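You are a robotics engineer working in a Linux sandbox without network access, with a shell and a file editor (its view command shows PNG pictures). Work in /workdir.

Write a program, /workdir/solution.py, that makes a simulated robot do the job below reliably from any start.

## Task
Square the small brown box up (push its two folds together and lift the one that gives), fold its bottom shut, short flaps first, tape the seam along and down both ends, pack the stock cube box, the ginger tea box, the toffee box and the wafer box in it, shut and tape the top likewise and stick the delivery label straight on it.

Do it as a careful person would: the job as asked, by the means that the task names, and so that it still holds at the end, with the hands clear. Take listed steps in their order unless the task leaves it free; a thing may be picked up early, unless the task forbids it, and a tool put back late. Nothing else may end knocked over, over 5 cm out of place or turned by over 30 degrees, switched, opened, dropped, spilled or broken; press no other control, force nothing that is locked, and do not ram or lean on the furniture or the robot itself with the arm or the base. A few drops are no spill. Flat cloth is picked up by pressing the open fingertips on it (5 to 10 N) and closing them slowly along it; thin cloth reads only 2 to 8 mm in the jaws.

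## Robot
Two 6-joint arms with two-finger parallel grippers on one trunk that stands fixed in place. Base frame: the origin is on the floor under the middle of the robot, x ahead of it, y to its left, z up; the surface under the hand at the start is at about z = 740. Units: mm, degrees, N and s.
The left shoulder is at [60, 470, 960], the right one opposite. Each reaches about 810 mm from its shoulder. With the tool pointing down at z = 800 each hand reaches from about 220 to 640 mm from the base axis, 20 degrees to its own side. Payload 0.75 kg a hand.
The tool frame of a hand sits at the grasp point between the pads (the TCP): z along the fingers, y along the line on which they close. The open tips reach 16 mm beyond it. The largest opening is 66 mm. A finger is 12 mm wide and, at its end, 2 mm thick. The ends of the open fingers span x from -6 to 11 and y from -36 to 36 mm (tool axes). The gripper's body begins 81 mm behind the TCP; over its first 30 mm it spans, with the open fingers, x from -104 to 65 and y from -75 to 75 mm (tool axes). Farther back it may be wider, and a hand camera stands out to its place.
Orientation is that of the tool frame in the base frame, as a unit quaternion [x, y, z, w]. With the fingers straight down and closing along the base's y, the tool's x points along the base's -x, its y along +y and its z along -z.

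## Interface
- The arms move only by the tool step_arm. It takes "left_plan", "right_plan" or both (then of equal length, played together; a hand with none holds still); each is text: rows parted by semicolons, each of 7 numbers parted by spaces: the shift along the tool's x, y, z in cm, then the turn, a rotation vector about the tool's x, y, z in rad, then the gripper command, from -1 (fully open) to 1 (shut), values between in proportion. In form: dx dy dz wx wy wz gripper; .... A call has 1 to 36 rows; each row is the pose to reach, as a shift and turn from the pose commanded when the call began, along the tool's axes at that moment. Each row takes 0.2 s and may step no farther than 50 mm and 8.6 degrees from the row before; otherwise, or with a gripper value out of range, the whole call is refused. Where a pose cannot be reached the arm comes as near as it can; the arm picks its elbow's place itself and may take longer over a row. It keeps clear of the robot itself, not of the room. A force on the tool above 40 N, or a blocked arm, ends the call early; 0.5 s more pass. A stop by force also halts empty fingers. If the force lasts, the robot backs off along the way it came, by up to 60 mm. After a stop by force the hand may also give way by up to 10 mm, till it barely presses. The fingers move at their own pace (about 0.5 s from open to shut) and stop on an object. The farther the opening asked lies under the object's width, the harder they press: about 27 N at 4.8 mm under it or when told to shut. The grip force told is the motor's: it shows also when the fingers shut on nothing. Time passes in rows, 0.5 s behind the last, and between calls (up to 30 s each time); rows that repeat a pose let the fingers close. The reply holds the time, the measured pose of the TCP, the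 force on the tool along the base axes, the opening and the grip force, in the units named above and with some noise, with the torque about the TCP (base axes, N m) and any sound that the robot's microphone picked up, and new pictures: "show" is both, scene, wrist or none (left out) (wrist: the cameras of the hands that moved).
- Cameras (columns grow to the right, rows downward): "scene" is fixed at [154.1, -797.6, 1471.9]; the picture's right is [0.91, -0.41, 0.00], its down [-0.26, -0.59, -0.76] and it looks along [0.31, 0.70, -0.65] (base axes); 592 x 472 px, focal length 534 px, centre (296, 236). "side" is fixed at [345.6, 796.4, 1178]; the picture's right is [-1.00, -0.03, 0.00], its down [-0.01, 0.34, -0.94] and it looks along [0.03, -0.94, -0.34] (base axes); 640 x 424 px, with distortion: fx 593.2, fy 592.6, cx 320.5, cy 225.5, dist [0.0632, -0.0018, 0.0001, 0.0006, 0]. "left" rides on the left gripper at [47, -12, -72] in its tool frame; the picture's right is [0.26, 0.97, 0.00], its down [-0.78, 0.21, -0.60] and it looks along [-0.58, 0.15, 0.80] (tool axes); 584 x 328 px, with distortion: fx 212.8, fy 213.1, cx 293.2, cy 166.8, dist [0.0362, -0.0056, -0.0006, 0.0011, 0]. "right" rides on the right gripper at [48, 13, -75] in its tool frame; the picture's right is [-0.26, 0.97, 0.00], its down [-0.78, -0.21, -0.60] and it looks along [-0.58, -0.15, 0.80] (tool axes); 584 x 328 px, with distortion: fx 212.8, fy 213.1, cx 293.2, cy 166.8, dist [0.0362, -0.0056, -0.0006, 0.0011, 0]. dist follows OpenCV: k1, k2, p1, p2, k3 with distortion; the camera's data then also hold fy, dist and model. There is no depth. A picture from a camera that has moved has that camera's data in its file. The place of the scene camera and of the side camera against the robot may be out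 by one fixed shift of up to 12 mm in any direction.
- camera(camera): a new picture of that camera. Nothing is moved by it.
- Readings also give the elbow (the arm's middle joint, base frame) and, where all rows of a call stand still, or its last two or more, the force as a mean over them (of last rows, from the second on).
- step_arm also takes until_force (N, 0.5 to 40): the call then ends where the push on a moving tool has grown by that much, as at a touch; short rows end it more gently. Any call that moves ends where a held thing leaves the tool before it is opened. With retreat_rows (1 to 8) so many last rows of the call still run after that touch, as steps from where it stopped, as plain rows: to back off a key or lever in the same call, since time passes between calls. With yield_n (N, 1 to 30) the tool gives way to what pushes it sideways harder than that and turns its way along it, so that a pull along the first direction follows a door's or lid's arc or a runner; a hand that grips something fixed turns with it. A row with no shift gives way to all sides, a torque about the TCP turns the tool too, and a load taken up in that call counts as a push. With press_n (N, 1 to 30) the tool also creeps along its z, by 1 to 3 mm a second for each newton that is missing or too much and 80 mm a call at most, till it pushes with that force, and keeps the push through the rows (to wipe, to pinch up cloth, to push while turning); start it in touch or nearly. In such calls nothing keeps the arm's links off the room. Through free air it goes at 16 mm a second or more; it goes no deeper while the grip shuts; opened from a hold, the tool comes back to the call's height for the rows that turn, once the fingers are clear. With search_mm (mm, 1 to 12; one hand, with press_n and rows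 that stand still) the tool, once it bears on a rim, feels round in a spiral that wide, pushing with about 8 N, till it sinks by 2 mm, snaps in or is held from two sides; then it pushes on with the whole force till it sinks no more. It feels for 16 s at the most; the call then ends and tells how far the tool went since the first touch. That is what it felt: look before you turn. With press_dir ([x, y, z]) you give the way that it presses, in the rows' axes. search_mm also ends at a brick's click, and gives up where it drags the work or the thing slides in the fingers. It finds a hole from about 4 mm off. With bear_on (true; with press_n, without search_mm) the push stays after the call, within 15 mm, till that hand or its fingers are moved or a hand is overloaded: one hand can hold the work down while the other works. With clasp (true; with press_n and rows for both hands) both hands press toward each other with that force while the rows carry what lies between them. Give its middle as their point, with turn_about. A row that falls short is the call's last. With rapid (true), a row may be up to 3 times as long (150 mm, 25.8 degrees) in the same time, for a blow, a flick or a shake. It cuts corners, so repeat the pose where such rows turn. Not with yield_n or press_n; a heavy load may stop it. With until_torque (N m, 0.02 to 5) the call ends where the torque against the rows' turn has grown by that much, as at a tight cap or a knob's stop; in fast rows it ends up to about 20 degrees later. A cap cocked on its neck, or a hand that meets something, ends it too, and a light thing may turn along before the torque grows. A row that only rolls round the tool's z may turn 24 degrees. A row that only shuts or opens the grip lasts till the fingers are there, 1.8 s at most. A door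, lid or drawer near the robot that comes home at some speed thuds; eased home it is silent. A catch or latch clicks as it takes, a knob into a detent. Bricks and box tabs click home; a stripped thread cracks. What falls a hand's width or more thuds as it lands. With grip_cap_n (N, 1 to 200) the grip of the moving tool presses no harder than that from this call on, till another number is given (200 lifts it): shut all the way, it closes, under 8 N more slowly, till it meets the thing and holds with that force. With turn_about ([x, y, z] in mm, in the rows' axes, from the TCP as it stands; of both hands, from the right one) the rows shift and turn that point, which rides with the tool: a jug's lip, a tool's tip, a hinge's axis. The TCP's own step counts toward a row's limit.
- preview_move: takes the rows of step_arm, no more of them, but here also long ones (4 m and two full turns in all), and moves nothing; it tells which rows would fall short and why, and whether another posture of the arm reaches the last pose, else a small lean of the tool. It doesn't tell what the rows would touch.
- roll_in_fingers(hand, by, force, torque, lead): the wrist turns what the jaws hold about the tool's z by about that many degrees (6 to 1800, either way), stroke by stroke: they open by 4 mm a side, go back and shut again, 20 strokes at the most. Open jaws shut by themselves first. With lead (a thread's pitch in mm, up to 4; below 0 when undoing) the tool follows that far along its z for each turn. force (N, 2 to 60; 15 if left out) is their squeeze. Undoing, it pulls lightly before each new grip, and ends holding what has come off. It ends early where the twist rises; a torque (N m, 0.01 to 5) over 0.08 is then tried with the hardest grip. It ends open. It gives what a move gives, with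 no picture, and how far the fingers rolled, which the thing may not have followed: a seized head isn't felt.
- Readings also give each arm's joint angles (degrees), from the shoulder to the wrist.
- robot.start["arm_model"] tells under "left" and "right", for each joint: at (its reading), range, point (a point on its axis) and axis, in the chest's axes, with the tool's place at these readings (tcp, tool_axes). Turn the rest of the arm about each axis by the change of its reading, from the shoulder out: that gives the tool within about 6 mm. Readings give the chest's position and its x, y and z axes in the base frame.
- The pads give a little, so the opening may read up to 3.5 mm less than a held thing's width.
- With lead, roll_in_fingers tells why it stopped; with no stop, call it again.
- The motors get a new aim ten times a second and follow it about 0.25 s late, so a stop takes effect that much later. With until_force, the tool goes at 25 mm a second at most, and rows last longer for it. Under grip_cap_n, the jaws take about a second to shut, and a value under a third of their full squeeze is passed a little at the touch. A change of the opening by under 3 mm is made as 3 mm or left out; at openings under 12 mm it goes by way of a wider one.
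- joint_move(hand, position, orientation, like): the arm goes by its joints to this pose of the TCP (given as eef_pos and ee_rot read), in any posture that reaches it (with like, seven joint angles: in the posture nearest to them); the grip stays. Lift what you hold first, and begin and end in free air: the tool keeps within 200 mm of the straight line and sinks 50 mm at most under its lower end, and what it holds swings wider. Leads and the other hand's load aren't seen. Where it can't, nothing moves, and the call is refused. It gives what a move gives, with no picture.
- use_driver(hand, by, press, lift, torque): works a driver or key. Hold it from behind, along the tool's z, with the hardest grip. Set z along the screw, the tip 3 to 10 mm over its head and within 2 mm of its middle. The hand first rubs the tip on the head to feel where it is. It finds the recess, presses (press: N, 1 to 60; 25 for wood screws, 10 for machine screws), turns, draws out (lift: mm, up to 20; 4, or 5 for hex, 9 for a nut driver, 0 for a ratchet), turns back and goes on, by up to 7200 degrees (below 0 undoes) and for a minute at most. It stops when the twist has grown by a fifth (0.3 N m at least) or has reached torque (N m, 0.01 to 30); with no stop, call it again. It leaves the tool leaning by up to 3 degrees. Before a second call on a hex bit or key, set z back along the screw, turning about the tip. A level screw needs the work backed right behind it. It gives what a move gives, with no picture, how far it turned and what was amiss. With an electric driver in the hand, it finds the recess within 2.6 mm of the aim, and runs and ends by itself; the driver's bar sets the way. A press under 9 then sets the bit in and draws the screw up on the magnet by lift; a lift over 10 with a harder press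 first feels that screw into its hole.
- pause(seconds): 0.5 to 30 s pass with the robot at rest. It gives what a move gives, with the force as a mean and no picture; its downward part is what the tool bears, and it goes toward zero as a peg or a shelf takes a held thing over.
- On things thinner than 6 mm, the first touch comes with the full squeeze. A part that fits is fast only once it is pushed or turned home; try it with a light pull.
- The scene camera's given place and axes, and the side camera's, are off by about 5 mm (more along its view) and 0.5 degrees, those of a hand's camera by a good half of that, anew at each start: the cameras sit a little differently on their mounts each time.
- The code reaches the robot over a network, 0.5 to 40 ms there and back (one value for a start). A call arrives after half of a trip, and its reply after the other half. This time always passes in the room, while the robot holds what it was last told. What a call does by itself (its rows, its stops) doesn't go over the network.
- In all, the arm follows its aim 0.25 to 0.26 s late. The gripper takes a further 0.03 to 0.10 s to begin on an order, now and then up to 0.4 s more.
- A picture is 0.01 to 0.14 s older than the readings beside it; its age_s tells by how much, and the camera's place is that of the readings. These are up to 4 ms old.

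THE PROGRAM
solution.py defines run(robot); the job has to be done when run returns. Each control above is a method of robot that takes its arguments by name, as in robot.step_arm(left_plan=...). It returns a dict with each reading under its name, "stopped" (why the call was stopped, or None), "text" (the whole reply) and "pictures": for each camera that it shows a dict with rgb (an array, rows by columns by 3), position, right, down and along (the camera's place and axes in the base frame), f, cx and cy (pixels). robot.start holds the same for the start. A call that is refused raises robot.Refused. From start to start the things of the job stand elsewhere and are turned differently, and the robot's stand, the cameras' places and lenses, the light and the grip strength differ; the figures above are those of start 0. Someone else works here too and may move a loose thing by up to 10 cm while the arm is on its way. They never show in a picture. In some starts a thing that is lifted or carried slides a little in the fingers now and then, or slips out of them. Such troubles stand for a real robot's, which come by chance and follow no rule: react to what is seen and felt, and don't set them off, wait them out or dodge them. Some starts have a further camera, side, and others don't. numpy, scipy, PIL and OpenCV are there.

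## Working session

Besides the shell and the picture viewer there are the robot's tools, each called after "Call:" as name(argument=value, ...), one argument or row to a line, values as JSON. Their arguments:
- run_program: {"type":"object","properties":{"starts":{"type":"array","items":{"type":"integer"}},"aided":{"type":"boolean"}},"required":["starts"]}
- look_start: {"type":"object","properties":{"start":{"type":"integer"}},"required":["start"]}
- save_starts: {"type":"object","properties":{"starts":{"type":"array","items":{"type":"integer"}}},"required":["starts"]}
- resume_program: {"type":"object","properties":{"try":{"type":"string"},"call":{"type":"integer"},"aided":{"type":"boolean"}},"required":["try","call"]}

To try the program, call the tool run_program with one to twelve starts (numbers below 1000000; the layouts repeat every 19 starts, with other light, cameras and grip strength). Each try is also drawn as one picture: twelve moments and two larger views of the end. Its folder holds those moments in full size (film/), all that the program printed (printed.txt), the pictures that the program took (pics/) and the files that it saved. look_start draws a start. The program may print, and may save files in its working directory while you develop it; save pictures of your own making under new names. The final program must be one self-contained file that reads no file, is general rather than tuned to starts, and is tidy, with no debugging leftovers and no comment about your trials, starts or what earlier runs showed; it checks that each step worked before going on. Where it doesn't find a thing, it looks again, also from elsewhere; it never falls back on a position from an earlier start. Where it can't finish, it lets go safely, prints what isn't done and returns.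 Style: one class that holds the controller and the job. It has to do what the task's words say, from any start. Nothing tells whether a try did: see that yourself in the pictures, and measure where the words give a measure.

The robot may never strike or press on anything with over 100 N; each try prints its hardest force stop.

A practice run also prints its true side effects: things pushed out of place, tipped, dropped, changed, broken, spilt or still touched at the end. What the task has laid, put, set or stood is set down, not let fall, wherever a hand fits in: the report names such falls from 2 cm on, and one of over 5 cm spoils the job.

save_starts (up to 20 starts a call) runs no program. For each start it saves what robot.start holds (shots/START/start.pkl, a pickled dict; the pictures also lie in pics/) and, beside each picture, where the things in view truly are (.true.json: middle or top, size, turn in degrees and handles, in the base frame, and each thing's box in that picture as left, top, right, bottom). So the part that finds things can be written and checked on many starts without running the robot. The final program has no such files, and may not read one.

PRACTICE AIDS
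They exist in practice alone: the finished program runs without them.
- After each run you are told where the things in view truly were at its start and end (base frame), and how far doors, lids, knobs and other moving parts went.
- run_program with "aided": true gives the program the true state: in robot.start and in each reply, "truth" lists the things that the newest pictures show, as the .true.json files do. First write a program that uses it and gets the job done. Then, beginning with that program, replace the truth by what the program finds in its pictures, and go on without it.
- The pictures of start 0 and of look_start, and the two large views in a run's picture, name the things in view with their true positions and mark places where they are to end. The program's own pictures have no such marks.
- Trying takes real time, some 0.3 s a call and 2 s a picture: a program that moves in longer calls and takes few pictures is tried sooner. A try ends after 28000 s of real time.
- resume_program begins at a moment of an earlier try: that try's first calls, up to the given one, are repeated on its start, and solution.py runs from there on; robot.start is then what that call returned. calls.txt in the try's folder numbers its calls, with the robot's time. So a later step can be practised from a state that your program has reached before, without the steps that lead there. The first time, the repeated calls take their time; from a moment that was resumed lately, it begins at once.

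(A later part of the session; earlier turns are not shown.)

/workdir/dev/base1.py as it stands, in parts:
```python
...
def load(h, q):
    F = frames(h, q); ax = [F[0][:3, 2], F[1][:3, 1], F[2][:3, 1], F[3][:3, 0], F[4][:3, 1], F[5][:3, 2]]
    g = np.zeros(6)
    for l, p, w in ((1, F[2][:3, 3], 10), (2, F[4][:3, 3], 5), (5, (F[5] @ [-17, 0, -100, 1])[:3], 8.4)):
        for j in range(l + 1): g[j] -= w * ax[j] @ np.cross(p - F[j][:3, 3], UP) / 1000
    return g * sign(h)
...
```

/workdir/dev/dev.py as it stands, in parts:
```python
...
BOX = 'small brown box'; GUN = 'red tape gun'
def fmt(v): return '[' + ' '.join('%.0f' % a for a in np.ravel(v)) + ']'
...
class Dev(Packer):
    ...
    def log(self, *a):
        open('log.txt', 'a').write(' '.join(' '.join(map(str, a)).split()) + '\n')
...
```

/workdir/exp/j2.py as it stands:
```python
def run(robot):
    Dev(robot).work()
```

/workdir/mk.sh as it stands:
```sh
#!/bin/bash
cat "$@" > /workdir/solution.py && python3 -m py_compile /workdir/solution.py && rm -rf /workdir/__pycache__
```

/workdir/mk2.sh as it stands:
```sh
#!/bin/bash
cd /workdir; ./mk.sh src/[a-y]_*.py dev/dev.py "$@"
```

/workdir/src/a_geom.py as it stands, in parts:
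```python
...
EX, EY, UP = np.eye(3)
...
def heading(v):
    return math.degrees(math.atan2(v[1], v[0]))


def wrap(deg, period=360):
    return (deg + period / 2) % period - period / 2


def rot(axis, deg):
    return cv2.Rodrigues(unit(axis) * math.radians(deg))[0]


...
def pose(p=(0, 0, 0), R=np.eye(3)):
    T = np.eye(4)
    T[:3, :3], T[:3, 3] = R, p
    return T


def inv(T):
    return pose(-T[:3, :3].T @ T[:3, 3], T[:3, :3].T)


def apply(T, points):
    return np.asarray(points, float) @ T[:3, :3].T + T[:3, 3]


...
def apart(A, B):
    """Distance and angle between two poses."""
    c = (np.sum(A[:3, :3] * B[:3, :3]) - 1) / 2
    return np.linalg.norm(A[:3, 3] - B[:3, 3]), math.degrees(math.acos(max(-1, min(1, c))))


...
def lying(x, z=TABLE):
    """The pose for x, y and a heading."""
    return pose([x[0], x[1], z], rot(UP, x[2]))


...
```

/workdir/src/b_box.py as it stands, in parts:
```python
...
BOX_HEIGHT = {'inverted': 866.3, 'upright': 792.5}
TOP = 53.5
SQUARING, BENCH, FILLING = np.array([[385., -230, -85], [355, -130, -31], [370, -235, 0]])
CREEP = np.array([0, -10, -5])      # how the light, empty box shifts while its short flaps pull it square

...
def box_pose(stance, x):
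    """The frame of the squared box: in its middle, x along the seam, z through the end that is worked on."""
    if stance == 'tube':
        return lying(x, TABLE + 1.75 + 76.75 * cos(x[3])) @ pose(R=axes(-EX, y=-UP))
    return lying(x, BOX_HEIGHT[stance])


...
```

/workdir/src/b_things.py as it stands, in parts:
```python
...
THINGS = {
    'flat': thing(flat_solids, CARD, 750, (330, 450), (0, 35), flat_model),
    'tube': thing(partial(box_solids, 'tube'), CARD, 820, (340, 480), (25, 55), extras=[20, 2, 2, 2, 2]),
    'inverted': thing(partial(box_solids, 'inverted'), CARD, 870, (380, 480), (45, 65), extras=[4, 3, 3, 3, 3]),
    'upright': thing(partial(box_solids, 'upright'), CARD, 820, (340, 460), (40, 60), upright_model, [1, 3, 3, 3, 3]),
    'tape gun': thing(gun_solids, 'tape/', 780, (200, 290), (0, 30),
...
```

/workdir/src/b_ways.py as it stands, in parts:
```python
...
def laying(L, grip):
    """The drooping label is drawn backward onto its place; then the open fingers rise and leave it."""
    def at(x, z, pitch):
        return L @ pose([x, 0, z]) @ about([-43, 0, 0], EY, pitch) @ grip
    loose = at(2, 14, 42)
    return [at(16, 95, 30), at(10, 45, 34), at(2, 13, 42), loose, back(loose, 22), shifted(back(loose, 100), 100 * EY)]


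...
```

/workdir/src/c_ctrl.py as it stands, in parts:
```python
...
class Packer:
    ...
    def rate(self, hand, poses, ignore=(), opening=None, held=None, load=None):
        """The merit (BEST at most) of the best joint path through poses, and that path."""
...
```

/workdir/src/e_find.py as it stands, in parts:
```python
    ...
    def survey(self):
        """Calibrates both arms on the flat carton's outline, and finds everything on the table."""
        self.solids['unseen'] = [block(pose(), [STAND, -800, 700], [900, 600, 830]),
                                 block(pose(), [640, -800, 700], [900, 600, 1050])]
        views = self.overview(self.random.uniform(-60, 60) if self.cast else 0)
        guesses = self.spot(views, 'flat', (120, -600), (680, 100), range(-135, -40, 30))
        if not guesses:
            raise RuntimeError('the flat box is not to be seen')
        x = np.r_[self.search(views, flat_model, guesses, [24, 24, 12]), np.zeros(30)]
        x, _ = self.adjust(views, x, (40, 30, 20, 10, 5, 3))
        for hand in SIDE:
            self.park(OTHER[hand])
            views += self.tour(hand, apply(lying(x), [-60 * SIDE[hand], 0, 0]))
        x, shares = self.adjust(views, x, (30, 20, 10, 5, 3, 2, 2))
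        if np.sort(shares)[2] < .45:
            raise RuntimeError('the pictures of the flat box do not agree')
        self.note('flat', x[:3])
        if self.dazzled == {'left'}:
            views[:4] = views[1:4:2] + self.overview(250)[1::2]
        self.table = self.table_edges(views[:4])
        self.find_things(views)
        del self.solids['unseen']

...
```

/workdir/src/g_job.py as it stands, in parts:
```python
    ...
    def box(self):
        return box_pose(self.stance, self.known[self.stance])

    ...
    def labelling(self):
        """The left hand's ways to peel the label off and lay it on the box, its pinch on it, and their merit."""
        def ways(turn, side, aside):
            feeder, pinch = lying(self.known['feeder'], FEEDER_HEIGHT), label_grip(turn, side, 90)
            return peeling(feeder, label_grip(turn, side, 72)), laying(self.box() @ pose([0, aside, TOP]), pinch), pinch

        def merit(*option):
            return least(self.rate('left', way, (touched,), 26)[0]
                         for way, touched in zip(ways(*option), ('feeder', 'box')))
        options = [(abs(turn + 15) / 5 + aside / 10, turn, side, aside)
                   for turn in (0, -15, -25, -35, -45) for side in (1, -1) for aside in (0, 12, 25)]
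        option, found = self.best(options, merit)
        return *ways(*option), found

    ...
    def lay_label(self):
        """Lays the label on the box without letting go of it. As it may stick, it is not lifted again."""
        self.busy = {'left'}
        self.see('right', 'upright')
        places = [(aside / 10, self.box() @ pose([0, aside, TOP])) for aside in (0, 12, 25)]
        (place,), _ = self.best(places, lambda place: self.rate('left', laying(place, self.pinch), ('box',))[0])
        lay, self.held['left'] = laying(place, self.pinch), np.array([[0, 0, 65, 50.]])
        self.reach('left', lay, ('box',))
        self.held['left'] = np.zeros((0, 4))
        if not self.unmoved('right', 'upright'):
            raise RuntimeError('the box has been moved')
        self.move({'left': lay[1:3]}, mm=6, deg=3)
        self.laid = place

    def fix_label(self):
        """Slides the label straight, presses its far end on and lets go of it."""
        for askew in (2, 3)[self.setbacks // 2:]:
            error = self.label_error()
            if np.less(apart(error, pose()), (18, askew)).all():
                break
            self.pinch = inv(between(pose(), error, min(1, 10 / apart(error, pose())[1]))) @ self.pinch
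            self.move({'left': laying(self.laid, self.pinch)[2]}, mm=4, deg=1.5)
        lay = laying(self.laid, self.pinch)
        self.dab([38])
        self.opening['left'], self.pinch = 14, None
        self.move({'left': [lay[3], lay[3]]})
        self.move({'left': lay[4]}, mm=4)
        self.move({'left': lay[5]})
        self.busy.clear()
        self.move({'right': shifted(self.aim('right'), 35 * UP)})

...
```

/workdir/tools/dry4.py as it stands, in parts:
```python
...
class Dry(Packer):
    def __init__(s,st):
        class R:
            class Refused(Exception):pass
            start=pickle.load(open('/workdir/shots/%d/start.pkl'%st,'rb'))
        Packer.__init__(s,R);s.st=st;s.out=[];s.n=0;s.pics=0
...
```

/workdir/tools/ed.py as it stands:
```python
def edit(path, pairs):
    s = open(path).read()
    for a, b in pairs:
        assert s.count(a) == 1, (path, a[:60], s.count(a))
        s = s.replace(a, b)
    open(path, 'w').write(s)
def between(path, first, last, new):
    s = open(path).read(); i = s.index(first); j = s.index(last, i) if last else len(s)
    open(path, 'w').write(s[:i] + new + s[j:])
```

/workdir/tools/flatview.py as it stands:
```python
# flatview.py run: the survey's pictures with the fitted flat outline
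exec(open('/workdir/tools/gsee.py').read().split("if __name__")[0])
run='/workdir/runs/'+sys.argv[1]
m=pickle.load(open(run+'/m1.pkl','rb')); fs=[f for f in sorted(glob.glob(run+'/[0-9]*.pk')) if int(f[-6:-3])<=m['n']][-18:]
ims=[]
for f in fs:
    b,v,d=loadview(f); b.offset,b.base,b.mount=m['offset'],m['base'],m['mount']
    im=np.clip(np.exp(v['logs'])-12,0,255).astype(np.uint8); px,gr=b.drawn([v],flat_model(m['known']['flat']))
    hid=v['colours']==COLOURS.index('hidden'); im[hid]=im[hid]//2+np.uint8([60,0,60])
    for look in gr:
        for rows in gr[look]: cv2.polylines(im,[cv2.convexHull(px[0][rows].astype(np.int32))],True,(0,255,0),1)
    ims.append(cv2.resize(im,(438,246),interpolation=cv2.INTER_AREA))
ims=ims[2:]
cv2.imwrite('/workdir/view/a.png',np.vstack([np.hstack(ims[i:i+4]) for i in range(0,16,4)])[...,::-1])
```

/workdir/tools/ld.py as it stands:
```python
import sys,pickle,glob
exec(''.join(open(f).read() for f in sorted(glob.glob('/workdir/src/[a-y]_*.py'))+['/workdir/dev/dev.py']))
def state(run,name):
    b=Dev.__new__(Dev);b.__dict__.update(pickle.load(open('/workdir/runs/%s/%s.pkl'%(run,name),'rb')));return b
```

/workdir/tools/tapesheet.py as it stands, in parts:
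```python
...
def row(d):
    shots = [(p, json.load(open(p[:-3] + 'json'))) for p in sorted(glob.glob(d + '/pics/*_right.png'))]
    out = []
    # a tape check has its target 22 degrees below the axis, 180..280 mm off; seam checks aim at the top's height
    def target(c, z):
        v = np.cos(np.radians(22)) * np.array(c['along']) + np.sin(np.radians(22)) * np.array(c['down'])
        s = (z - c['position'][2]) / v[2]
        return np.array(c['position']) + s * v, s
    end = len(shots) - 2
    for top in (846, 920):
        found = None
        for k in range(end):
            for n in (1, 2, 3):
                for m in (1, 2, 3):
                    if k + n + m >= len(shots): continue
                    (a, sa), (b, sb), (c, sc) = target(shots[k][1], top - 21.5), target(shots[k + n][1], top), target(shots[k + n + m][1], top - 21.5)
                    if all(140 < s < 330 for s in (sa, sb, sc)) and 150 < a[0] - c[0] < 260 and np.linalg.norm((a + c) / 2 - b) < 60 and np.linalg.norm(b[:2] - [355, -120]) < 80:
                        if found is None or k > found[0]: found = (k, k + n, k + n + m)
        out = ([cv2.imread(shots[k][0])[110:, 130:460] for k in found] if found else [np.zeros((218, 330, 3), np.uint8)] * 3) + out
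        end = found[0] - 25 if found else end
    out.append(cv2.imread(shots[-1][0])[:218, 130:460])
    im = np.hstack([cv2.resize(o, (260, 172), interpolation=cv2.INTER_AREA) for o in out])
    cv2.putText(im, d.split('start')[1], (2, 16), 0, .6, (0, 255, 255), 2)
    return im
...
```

```bash
cd /workdir && python3 - <<'E'
import glob,json
seen=set()
for f in glob.glob('shots/0/**/*.true.json',recursive=True):
    d=json.load(open(f))
    for t in (d if isinstance(d,list) else d.get('things',[])):
        if t['name'] not in seen and ('label' in t['name'] or 'goal' in t['name'] or 'wafer' in t['name'] or 'inside' in t['name']):
            seen.add(t['name']); print(t)
E
ls view | head -50
```

```text
{'name': 'small brown box inside', 'top': [411.0, -243.0, 818.0], 'size': [208.0, 138.0], 'yaw': -52.0}
{'name': 'wafer box', 'centre': [443.0, 196.0, 759.0], 'size': [80.0, 54.0, 38.0], 'yaw': -95.0, 'tilt': 0, 'foot_top_z': [740.0, 778.0], 'box': [221, 342, 283, 412]}
{'name': 'delivery label', 'centre': [559.0, 233.0, 815.0], 'size': [76.0, 114.0, 0.0], 'yaw': -60.0, 'tilt': 0, 'foot_top_z': [814.0, 816.0], 'box': [79, 322, 202, 383]}
{'name': 'label feeder', 'centre': [582.0, 246.0, 777.0], 'size': [120.0, 118.0, 75.0], 'yaw': -60.0, 'tilt': 0, 'foot_top_z': [740.0, 815.0], 'box': [49, 322, 183, 455]}
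a.png
b.png
cal.pkl
g.png
kp.pkl
mask_004_start14_left.png
mask_004_start14_right.png
mask_004_start4_left.png
mask_004_start4_right.png
mask_004_start9_left.png
mask_004_start9_right.png
pnp.pkl
s1.png
s2.png
tape_092_0.png
tape_092_1.png
tape_100_0.png
tape_100_1.png
```

```bash
cd /workdir && python3 - <<'E'
import cv2
im=cv2.imread('runs/100_start243/pics/000_scene.png'); print(im.shape)
cv2.imwrite('view/a.png',cv2.resize(im[100:400,385:],None,fx=3.5,fy=3.5,interpolation=cv2.INTER_CUBIC))
E
```

```text
(472, 592, 3)
```

View /workdir/view/a.png

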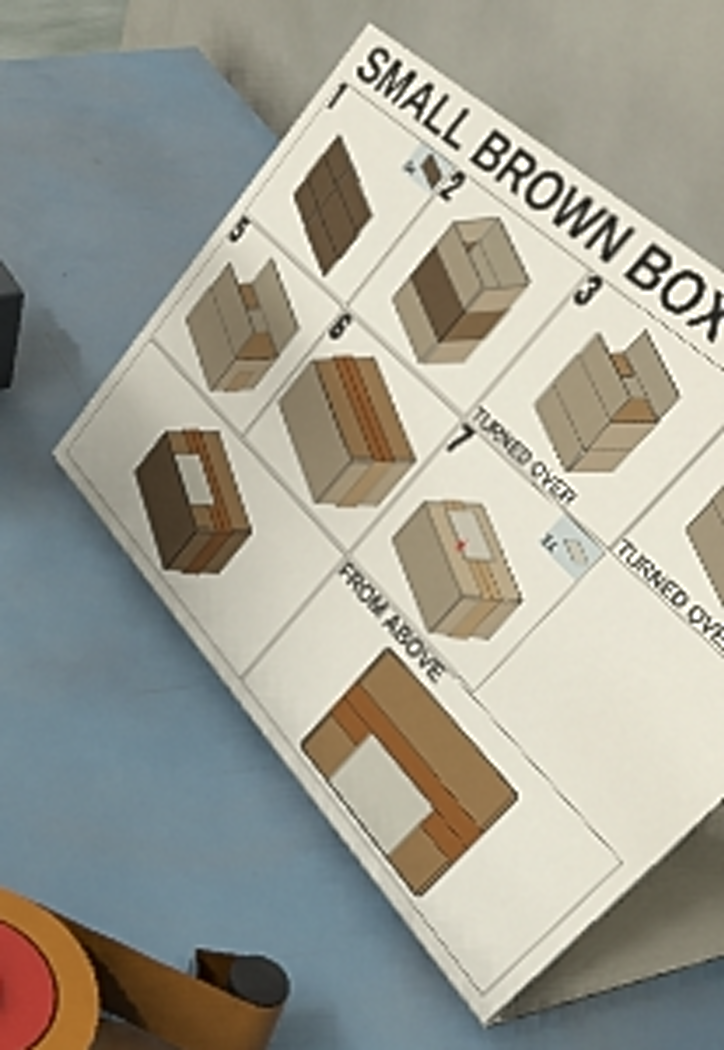

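```bash
cd /workdir && grep -n "leaflet" src/b_things.py | head; sed -n '/^def leaflet/,/^$/p' src/b_things.py; python3 - <<'E'
exec(open('/workdir/tools/ld.py').read())
LAY=pickle.load(open('/workdir/tools/layouts.pkl','rb'))
print(LAY[0]['leaflet'], THINGS['leaflet']['model'](LAY[0]['leaflet']))
s=pickle.load(open('/workdir/shots/0/start.pkl','rb')); print({k:v for k,v in s['pictures']['scene'].items() if k!='rgb'})
E
```

```text
101:def leaflet_solids(x, depth=150):
125:    'leaflet': thing(leaflet_solids, 'white/', 800, (400, 500), (20, 60),
126:                     lambda x: {'white/card tape grey': [corners(leaflet_solids(x, 0)[0])]}),
def leaflet_solids(x, depth=150):
    return [block(lying(x) @ pose(R=rot(EY, 25)), [0, -212, 0], [depth, 212, 300])]

[ 763.4 -263.2  -17.7] {'white/card tape grey': [array([[ 698.9, -465.2,  740. ],
       [ 819.6, -503.8, 1011.9],
       [ 828. ,  -61.3,  740. ],
       [ 948.8,  -99.9, 1011.9],
       [ 698.9, -465.2,  740. ],
       [ 819.6, -503.8, 1011.9],
       [ 828. ,  -61.3,  740. ],
       [ 948.8,  -99.9, 1011.9]])]}
{'position': array([ 154.1, -797.6, 1471.9]), 'right': array([ 0.9, -0.4,  0. ]), 'down': array([-0.3, -0.6, -0.8]), 'along': array([ 0.3,  0.7, -0.6]), 'f': 534.5, 'cx': 296.0, 'cy': 236.0, 'age_s': 0.082}
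```

```bash
cd /workdir && python3 - <<'E'
exec(open('/workdir/tools/ld.py').read())
LAY=pickle.load(open('/workdir/tools/layouts.pkl','rb'))
ims=[]
for st in range(19):
    P=lying(LAY[st]['leaflet'])@pose(R=rot(EY,25))
    v,u=np.mgrid[320:-30:-1.1,235:-235:-1.1]
    pts=apply(P,np.stack([0*u,u,v],-1).reshape(-1,3))
    best=None
    cands=[pickle.load(open('/workdir/shots/%d/start.pkl'%st,'rb'))['pictures']['scene']]
    for d in glob.glob('runs/092_start*')+glob.glob('runs/100_start*')+glob.glob('runs/09[157]_start*'):
        if int(d.split('start')[1])%19==st:
            for f in sorted(glob.glob(d+'/pics/*_right.png'))[1:4]:
                c=json.load(open(f[:-3]+'json')); c['rgb']=cv2.imread(f)[...,::-1]; cands.append(c)
    for c in cands:
        X=(pts-np.array(c['position']))@np.array([c['right'],c['down'],c['along']]).T
        f=c.get('f',c.get('fx')); px=(X[:,:2]/X[:,2:]*f+[c['cx'],c['cy']]).reshape(*u.shape,2).astype(np.float32)
        im=cv2.remap(np.ascontiguousarray(c['rgb']),px[...,0],px[...,1],cv2.INTER_CUBIC)
        sc=(im[200:290,60:370].min(-1)>120).mean()*(f/X[:,2].mean())**.5
        if best is None or sc>best[0]: best=(sc,im)
    im=best[1].copy(); cv2.putText(im,str(st),(4,20),0,.7,(255,0,0),2); ims.append(im)
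ims.append(0*ims[0])
cv2.imwrite('view/a.png',cv2.resize(np.vstack([np.hstack(ims[i:i+5]) for i in range(0,20,5)])[...,::-1],None,fx=.85,fy=.85,interpolation=cv2.INTER_AREA))
E
```

```text
<stdin>:18: RuntimeWarning: invalid value encountered in scalar power
```

View /workdir/view/a.png

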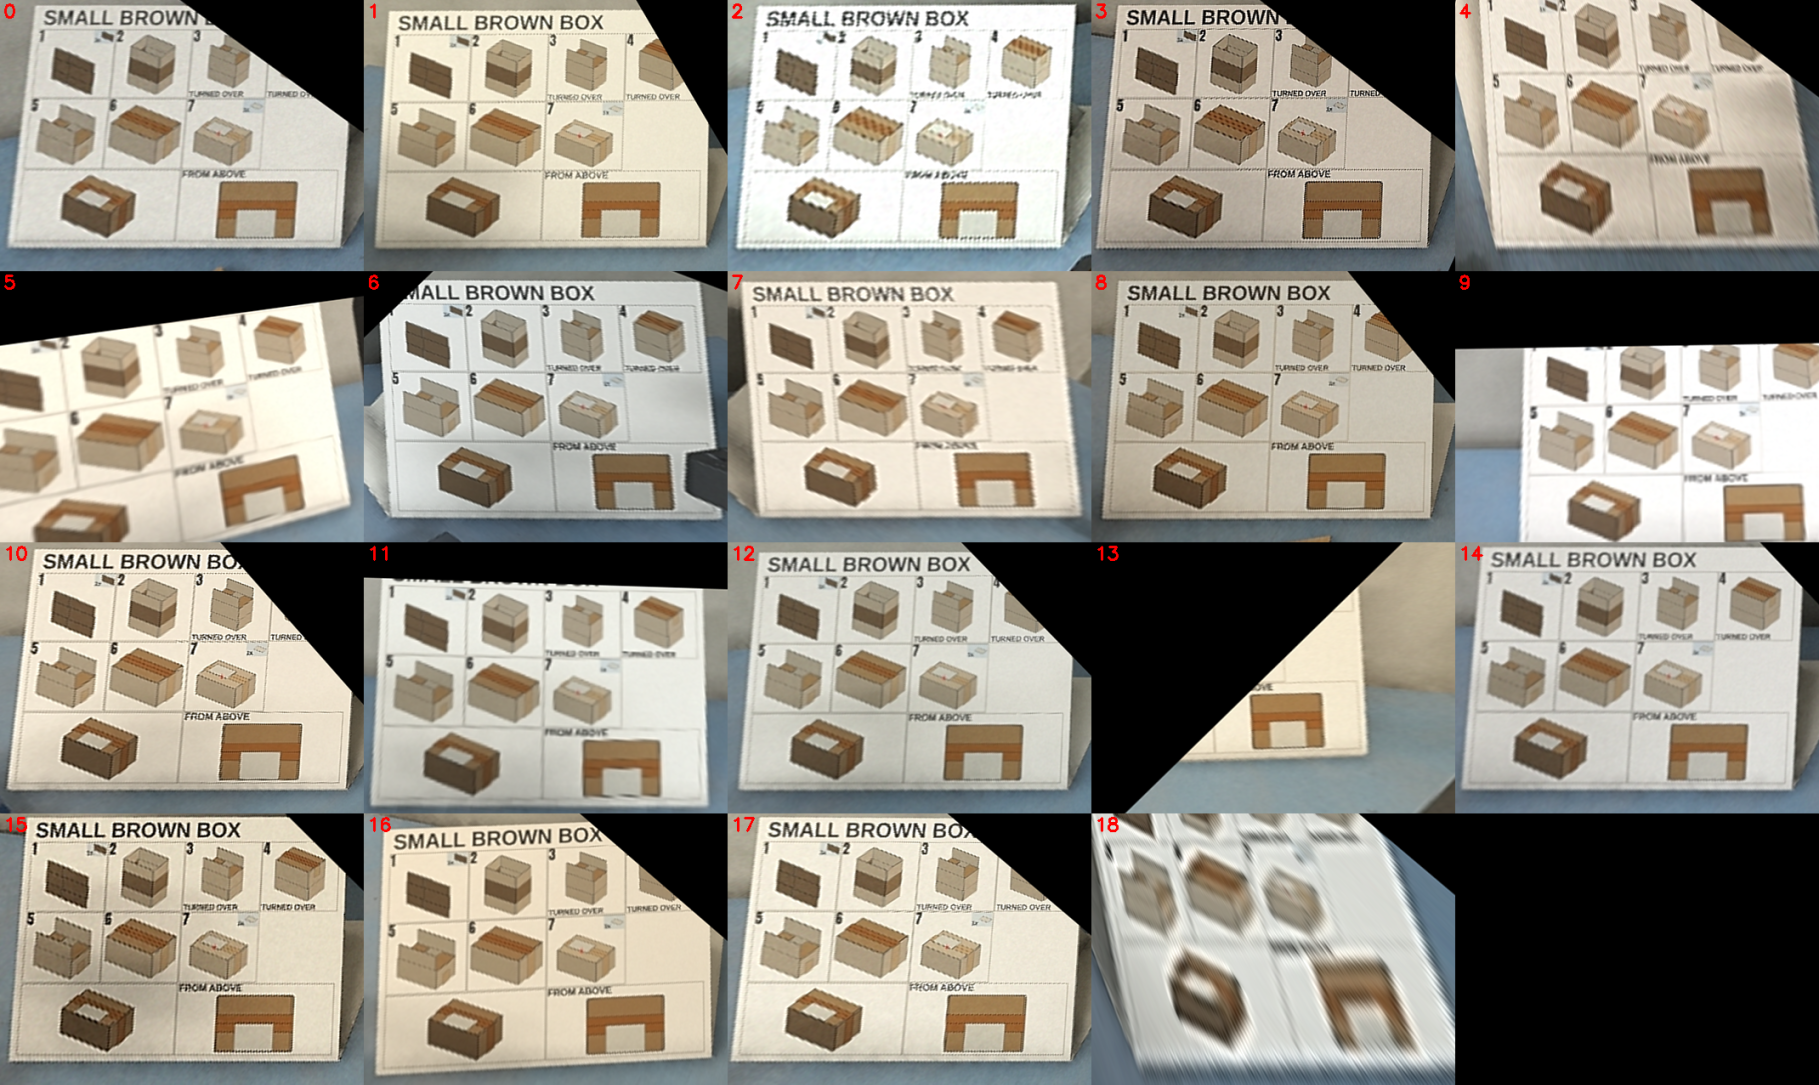

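```bash
cd /workdir && sed -n '/^def label_grip/,$p' src/b_ways.py; grep -n "label" src/b_things.py; sed -n '/^def label_model/,/^$/p' src/b_things.py; for r in 101_start243 101_start241 101_start245 097_start222 097_start46; do echo $r; grep -E "SAW label|fix_label|lay_label" runs/$r/log.txt | grep -v "fit \|travel" | sed -E 's/ t=[0-9]+//; s/label\///' | cut -c1-170; done
```

```text
def label_grip(turn, side, slant):
    """The pinch on the label's free end, in its frame. Once pinched, that end lies along the fingers: slant 90."""
    return tip([-43, 0, 0], rot(UP, turn) @ axes(lean(EX, slant), y=side * UP))


def peeling(L, grip):
    return [L @ shifted(grip, d)
            for d in ([-45, 0, 2], [0, 0, 0], [-15, 0, 12], [-50, 0, 30], [-110, 0, 70], [-110, 0, 120])]


def laying(L, grip):
    """The drooping label is drawn backward onto its place; then the open fingers rise and leave it."""
    def at(x, z, pitch):
        return L @ pose([x, 0, z]) @ about([-43, 0, 0], EY, pitch) @ grip
    loose = at(2, 14, 42)
    return [at(16, 95, 30), at(10, 45, 34), at(2, 13, 42), loose, back(loose, 22), shifted(back(loose, 100), 100 * EY)]


def dabbing(L, spots, side):
    return [L @ tip([x, 0, z], axes(lean(-EX, 15), y=side * EY)) for x in spots for z in (28, -6, 28)][:-1]
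84:def label_model(x):
85:    """The label on the box; x[3] tells how far its pinched end is bent up."""
91:    """The feeder, and the label on it."""
97:    feeder, label = map(corners, feeder_solids(x))
98:    return {'white/': [label], 'dark/white grey': [feeder]}
124:    'label': thing(lambda x: [], 'white grey/', 846, (190, 290), (0, 45), label_model, [10]),
def label_model(x):
    """The label on the box; x[3] tells how far its pinched end is bent up."""
    L, ends = lying(x, BOX_HEIGHT['upright'] + TOP + 1), ((57, 0), (x[3] / 6 - 57, x[3]))
    return {'white grey/': [apply(L, [(u, y, z) for u, z in (end, (-16, 0)) for y in (-38, 38)]) for end in ends]}

101_start243
540 lay_label/move:2262 | L [282 -183 872] e[2 0 5] F[-0 5 1] w0.0 | | deliv [330 -194 860] y-91 t4
SAW label [328 -191 1 22] error [-2 3 2]
544 fix_label/dab/move:2300 | R [377 -197 862] e[3 -1 7] F[1 0 12] w36.0 | | deliv [330 -194 859] y-91 t4
545 fix_label/move:2276 | L [284 -183 870] e[4 1 2] F[-1 0 -0] w13.9 | | deliv [329 -194 856] y-91 t0
546 fix_label/move:2277 | L [268 -169 877] e[1 1 -3] F[1 -6 -2] w13.9 | | deliv [325 -194 846] y-91 t0
547 fix_label/move:2278 | L [220 -27 921] e[0 -2 -2] F[1 -5 -2] w13.9 |
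548 fix_label/move:2280 | R [374 -198 891] e[0 -2 1] F[-0 -1 -2] w35.7 |
SAW label [327 -190 -1 2] error [2 4 0]
101_start241
576 lay_label/move:2262 | L [319 -101 873] e[0 -1 4] F[-1 5 1] w0.0 | | deliv [362 -134 859] y-118 t3
SAW label [355 -129 -28 29] error [-7 5 -0]
580 fix_label/dab/move:2300 | R [402 -149 863] e[1 1 8] F[2 -2 18] w36.5 |
581 fix_label/move:2276 | L [321 -101 873] e[2 -1 3] F[-1 0 0] w14.0 | | deliv [361 -133 857] y-118 t1
582 fix_label/move:2277 | L [307 -88 882] e[-0 -0 -2] F[2 -5 -2] w14.0 | | deliv [358 -131 846] y-118 t1
583 fix_label/move:2278 | L [267 56 933] e[-0 -1 -1] F[1 -4 -1] w14.0 |
584 fix_label/move:2280 | R [401 -150 889] e[-0 0 -0] F[-0 -1 -3] w35.8 |
SAW label [354 -127 -28 -1] error [-3 4 0]
101_start245
493 lay_label/move:2262 | L [313 -85 874] e[-1 -1 4] F[-1 3 0] w0.3 | | stock [336 -48 762] y-36 t0 | toffe [286 -115 763] y146 t0 | deliv [358 -112 858] y-126 t0
SAW label [356 -114 -34 34] error [-2 -2 2]
497 fix_label/dab/move:2300 | R [394 -137 861] e[-1 1 6] F[0 -1 8] w36.3 | | small [399 -48 792] y-35 t90 | ginge [427 -106 767] y140 t0
498 fix_label/move:2276 | L [314 -85 873] e[0 -1 3] F[-0 0 -1] w14.1 | | wafer [376 -173 766] y145 t0 | deliv [357 -110 855] y-126 t0
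499 fix_label/move:2277 | L [300 -75 885] e[-1 -0 -0] F[2 -6 -2] w14.1 | | deliv [354 -109 847] y-126 t0
500 fix_label/move:2278 | L [251 58 938] e[-2 -1 0] F[1 -4 -1] w14.1 |
501 fix_label/move:2280 | R [395 -139 887] e[1 -1 -3] F[0 -0 -3] w36.0 |
SAW label [354 -111 -36 5] error [-0 -2 -0]
097_start222
584 lay_label/move:2259 | L [297 -111 874] e[1 -1 5] F[-1 3 1] w0.0 | | deliv [342 -144 860] y-119 t4
SAW label [335 -141 -29 31] error [-7 3 -0]
588 fix_label/dab/move:2297 | R [379 -161 861] e[1 0 6] F[-0 -1 8] w36.4 | | deliv [341 -144 860] y-119 t6
589 fix_label/move:2273 | L [299 -110 873] e[3 -0 4] F[1 2 -1] w13.9 | | deliv [341 -143 857] y-119 t0
590 fix_label/move:2274 | L [285 -97 883] e[-0 0 -1] F[2 -5 -3] w13.9 | | deliv [337 -141 847] y-119 t0
591 fix_label/move:2275 | L [246 46 932] e[1 -1 -2] F[1 -4 -1] w13.9 |
592 fix_label/move:2277 | R [378 -163 890] e[-1 -2 -0] F[-0 -1 -2] w35.9 | | deliv [337 -141 845] y-119 t0
SAW label [335 -139 -29 -3] error [-2 2 0]
097_start46
506 lay_label/move:2259 | L [262 -193 868] e[4 1 1] F[-2 9 5] w0.0 | | deliv [313 -204 857] y-90 t1
SAW label [307 -200 1 30] error [-6 4 1]
510 fix_label/dab/move:2297 | R [352 -205 861] e[-0 0 7] F[-0 -2 20] w35.4 |
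511 fix_label/move:2273 | L [262 -193 868] e[4 0 0] F[-0 5 0] w14.0 | | deliv [311 -204 855] y-90 t0
512 fix_label/move:2274 | L [246 -181 873] e[1 -0 -7] F[1 -7 -2] w14.0 | | deliv [308 -204 845] y-90 t0
513 fix_label/move:2275 | L [197 -37 919] e[-1 -1 -4] F[1 -6 -1] w14.0 |
514 fix_label/move:2277 | R [352 -206 888] e[-1 -0 -2] F[-0 -0 -3] w35.9 |
SAW label [306 -199 0 1] error [-2 5 0]
```

```bash
cd /workdir && cat > tools/labelstat.py <<'E'
# labelstat.py globs: seen and true label errors
exec(open('/workdir/tools/ld.py').read())
for d in sorted(sum([glob.glob('/workdir/runs/%s_start*'%g) for g in sys.argv[1:]],[])):
    if not os.path.exists(d+'/m11.pkl'): continue
    m=pickle.load(open(d+'/m11.pkl','rb')); L=m['laid']; T=m['truth']
    saw=[np.array(l.split('[')[1].split(']')[0].split(),float) for l in open(d+'/log.txt') if l.startswith('SAW label')]
    B=lying(np.r_[T[BOX+' inside']['top'][:2],T[BOX]['yaw']]); lab=T['delivery label']
    aside=(inv(box_pose('upright',m['known']['upright']))@L)[1,3]
    print(d.split('/')[-1].replace('start',''),'aside %.0f'%aside,'seen',*[fmt(np.r_[apply(inv(L),[*s[:2],0])[:2],s[2]-heading(L[:,0])]) for s in saw],'true',fmt(np.r_[apply(inv(B),lab['centre'])[:2]-[0,aside],wrap(lab['yaw']+90-T[BOX]['yaw'],180)]),end='; ')
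E
python3 tools/labelstat.py '09[157]' 101
```

```text
091_102 aside 0 seen [-3 1 -1] [-4 2 0] true [-4 4 0]; 091_111 aside 0 seen [-3 -0 2] [-4 0 -0] true [-1 2 0]; 091_114 aside 0 seen [-1 -7 1] [-3 -4 -0] true [-1 -3 -1]; 091_117 aside 0 seen [1 -3 0] [-1 -1 -2] true [-1 1 -1]; 091_118 aside 12 seen [-5 1 -0] [-6 4 -0] true [-2 3 0]; 091_120 aside 0 seen [-1 3 2] [0 5 -1] true [1 6 -1]; 091_122 aside 12 seen [-4 2 -1] [-3 4 -1] true [-3 4 0]; 091_123 aside 0 seen [3 -4 3] [2 -1 1] [-2 -0 -0] true [3 1 1]; 091_125 aside 0 seen [0 1 -1] [-1 -1 0] true [2 -2 0]; 091_131 aside 0 seen [-0 -5 1] [-1 -3 -1] true [3 -2 0]; 091_132 aside 0 seen [-1 -2 -1] [-3 -1 -2] true [-1 0 -3]; 091_96 aside 0 seen [0 -4 1] [-2 -4 -1] true [1 -7 -2]; 095_210 aside 0 seen [-1 -4 -0] [-1 -2 -0] true [1 -3 -1]; 095_221 aside 0 seen [-4 -3 2] [-5 0 -0] true [-4 -0 0]; 095_223 aside 0 seen [-2 -2 1] [-1 -0 -1] true [-2 3 -1]; 095_224 aside 0 seen [-3 6 -0] [-7 5 -0] true [-5 9 0]; 095_225 aside 0 seen [-5 0 -1] [-8 -1 -1] true [-4 -3 0]; 095_226 aside 0 seen [1 -3 1] [-1 -2 -1] true [1 1 -1]; 095_227 aside 0 seen [-0 -3 0] [-3 -1 -1] true [1 -0 -1]; 097_222 aside 0 seen [-3 -3 -1] [-4 -1 -1] true [3 -10 2]; 097_228 aside 0 seen [-0 -1 0] [-3 1 0] true [-2 -1 0]; 097_229 aside 0 seen [0 -2 0] [-3 -1 0] true [-3 -3 -1]; 097_230 aside 0 seen [1 0 -0] [-0 2 -0] true [1 1 0]; 097_231 aside 0 seen [-2 -4 1] [-4 -2 -1] true [-1 -2 -1]; 097_232 aside 0 seen [-3 -0 3] [-3 -0 -0] [-4 3 -0] true [-3 1 0]; 097_233 aside 0 seen [-4 -3 1] [-4 -1 -1] true [-2 -0 0]; 097_46 aside 12 seen [-1 5 1] [-2 6 0] true [-2 4 1]; 097_56 aside 0 seen [0 -5 -1] [1 -2 -1] true [1 -3 0]; 101_241 aside 0 seen [-6 -3 -0] [-8 -1 -0] true [-5 -6 2]; 101_243 aside 25 seen [-2 4 2] [-3 5 -0] true [22 3 1]; 101_245 aside 0 seen [-1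 -2 1] [-4 -1 -1] true [-2 1 -1]; 
```

```bash
cd /workdir && grep -n "LABEL" src/*.py; python3 - <<'E'
import sys; sys.path.insert(0,'tools')
from ed import edit
edit('src/b_box.py',[("TOP = 53.5\n","TOP = 53.5\nLABEL_PLACE = pose([0, 28, TOP])     # on the front flap, as the leaflet shows, and clear of its edge\n")])
edit('src/g_job.py',[
("        def ways(turn, side, aside):\n","        def ways(turn, side):\n"),
("laying(self.box() @ pose([0, aside, TOP]), pinch), pinch","laying(self.box() @ LABEL_PLACE, pinch), pinch"),
("""        options = [(abs(turn + 15) / 5 + aside / 10, turn, side, aside)
                   for turn in (0, -15, -25, -35, -45) for side in (1, -1) for aside in (0, 12, 25)]
""","""        options = [(abs(turn + 15) / 5, turn, side) for turn in (0, -15, -25, -35, -45) for side in (1, -1)]
"""),
("""        places = [(aside / 10, self.box() @ pose([0, aside, TOP])) for aside in (0, 12, 25)]
        (place,), _ = self.best(places, lambda place: self.rate('left', laying(place, self.pinch), ('box',))[0])
""","""        place = self.box() @ LABEL_PLACE
"""),
("np.less(apart(error, pose()), (18, askew))","np.less(apart(error, pose()), (12, askew))"),
])
edit('src/e_find.py',[("np.sort(shares)[2] < .45:","np.sort(shares)[2] < .35 - .04 * self.setbacks:")])
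E
sed -n 5,10p src/b_box.py; sed -n 60,100p tools/dry4.py; time python3 tools/dry4.py 2>&1 | tail -19 | sed -E 's/ t[0-9]+ n[0-9]+ p[0-9]+ cpu[0-9]+//; s/(bench|fill|drag) [^;]*;//g; s/[a-z]{3}->[^;]*;//g'
```

```text
BOX_HEIGHT = {'inverted': 866.3, 'upright': 792.5}
TOP = 53.5
LABEL_PLACE = pose([0, 28, TOP])     # on the front flap, as the leaflet shows, and clear of its edge
SQUARING, BENCH, FILLING = np.array([[385., -230, -85], [355, -130, -31], [370, -235, 0]])
CREEP = np.array([0, -10, -5])      # how the light, empty box shifts while its short flaps pull it square

    def take(s,h,name,*a):
        o=Packer.take(s,h,name,*a)
        if np.ndim(o[0]) or (o[:2]!=[15,76] if name=='tape gun' else o[1] or abs(o[0])>24):s.out.append('%s %s%s'%(h[0],name[:3],fmt(np.hstack(o))))
        return o
    def choose_places(s):
        p=Packer.choose_places(s)
        if np.abs(s.bench-BENCH).max():s.out.append('bench '+fmt(s.bench))
        if np.abs(s.filling-FILLING).max():s.out.append('fill '+fmt(s.filling))
    def choose_drag(s):
        a,p=Packer.choose_drag(s)
        if p.any():s.after=dragged(s.known['flat'],a,p);s.out.append('drag %d %s->%s'%(a,fmt(p[:2]),fmt(s.after)))
        return a,p
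    def see(s,h,name,*a,**k):
        if name=='flat' and hasattr(s,'after'):s.note('flat',s.after)
        return Packer.see(s,h,name,*a,**k)
    def pressing(s,*a):return 40 if sys._getframe(1).f_code.co_name=='shut' else 22
    def bear(s,h,f):s.move({h:shifted(s.aim(h),-10*UP)});return 10
    def travel(s,h,g):
        t=s.reading['clock'];c=time.process_time();Packer.travel(s,h,g)
        if s.load[h][:3].any() and os.environ.get('T'):s.out.append('gun %.0fs cpu%.1f'%(s.reading['clock']-t,time.process_time()-c))
if os.path.exists('/workdir/tools/dry_more.py'):exec(open('/workdir/tools/dry_more.py').read())
def one(st):
    b=Dry(st);t0=time.process_time()
    for k,(what,step) in enumerate(b.steps()):
        for b.setbacks in range(5):
            try: step();break
            except RuntimeError as e:
                b.out.append('retry%d %s: %s %s'%(b.setbacks,what,e,['%s:%d'%(f.name,f.lineno) for f in traceback.extract_tb(sys.exc_info()[2])][1:4]));b.recover()
        else:
            b.out.append('ERR');break
    if list(b.packed.values())!=list(GOODS):b.out.append('order '+''.join(n[0] for n in b.packed.values()))
    return '%d t%d n%d p%d cpu%d | '%(st,b.reading['clock'],b.n,b.pics,time.process_time()-t0)+'; '.join(dict.fromkeys(b.out))
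if __name__=='__main__':
    import multiprocessing as mp
    with mp.Pool(os.cpu_count()) as P:
        for r in P.imap(one,[int(a) for a in sys.argv[1:]] or range(19)):print(r,flush=True)
0 |    slide-turn_over
1 |  slide-turn_over
2 |    l sto[-12 9 1];  r waf[490 -17 -96 0 12 28 -1]; l waf[-24 17 -1];  slide-turn_over
3 |   slide-turn_over; l sto[12 -9 -1]
4 |   slide-turn_over
5 |    slide-turn_over
6 |     slide-turn_over
7 |   slide-turn_over
8 |  l tof[0 9 1];   slide-turn_over; slide-peel
9 |   slide-turn_over
10 |   slide-turn_over
11 |     r tap[376 -496 3 0 0 0 180]; slide-turn_over
12 |    slide-turn_over
13 |     slide-turn_over
14 |  take_gun:2102 r m-1(e19 c28); l tof[24 9 -1]
15 |      slide-turn_over
16 |    r sto[533 33 -9 0 -24 23 -1]; slide-line_up; slide-turn_over; put:1436 r m3(e5 c2); take_gun:2102 r m0(e13 c9)
17 |     slide-turn_over
18 |   slide-turn_over
real	5m6.544s
user	9m51.971s
sys	0m1.225s
```

```bash
cd /workdir; ./mk2.sh exp/j2.py
```

```text
(no output)
```

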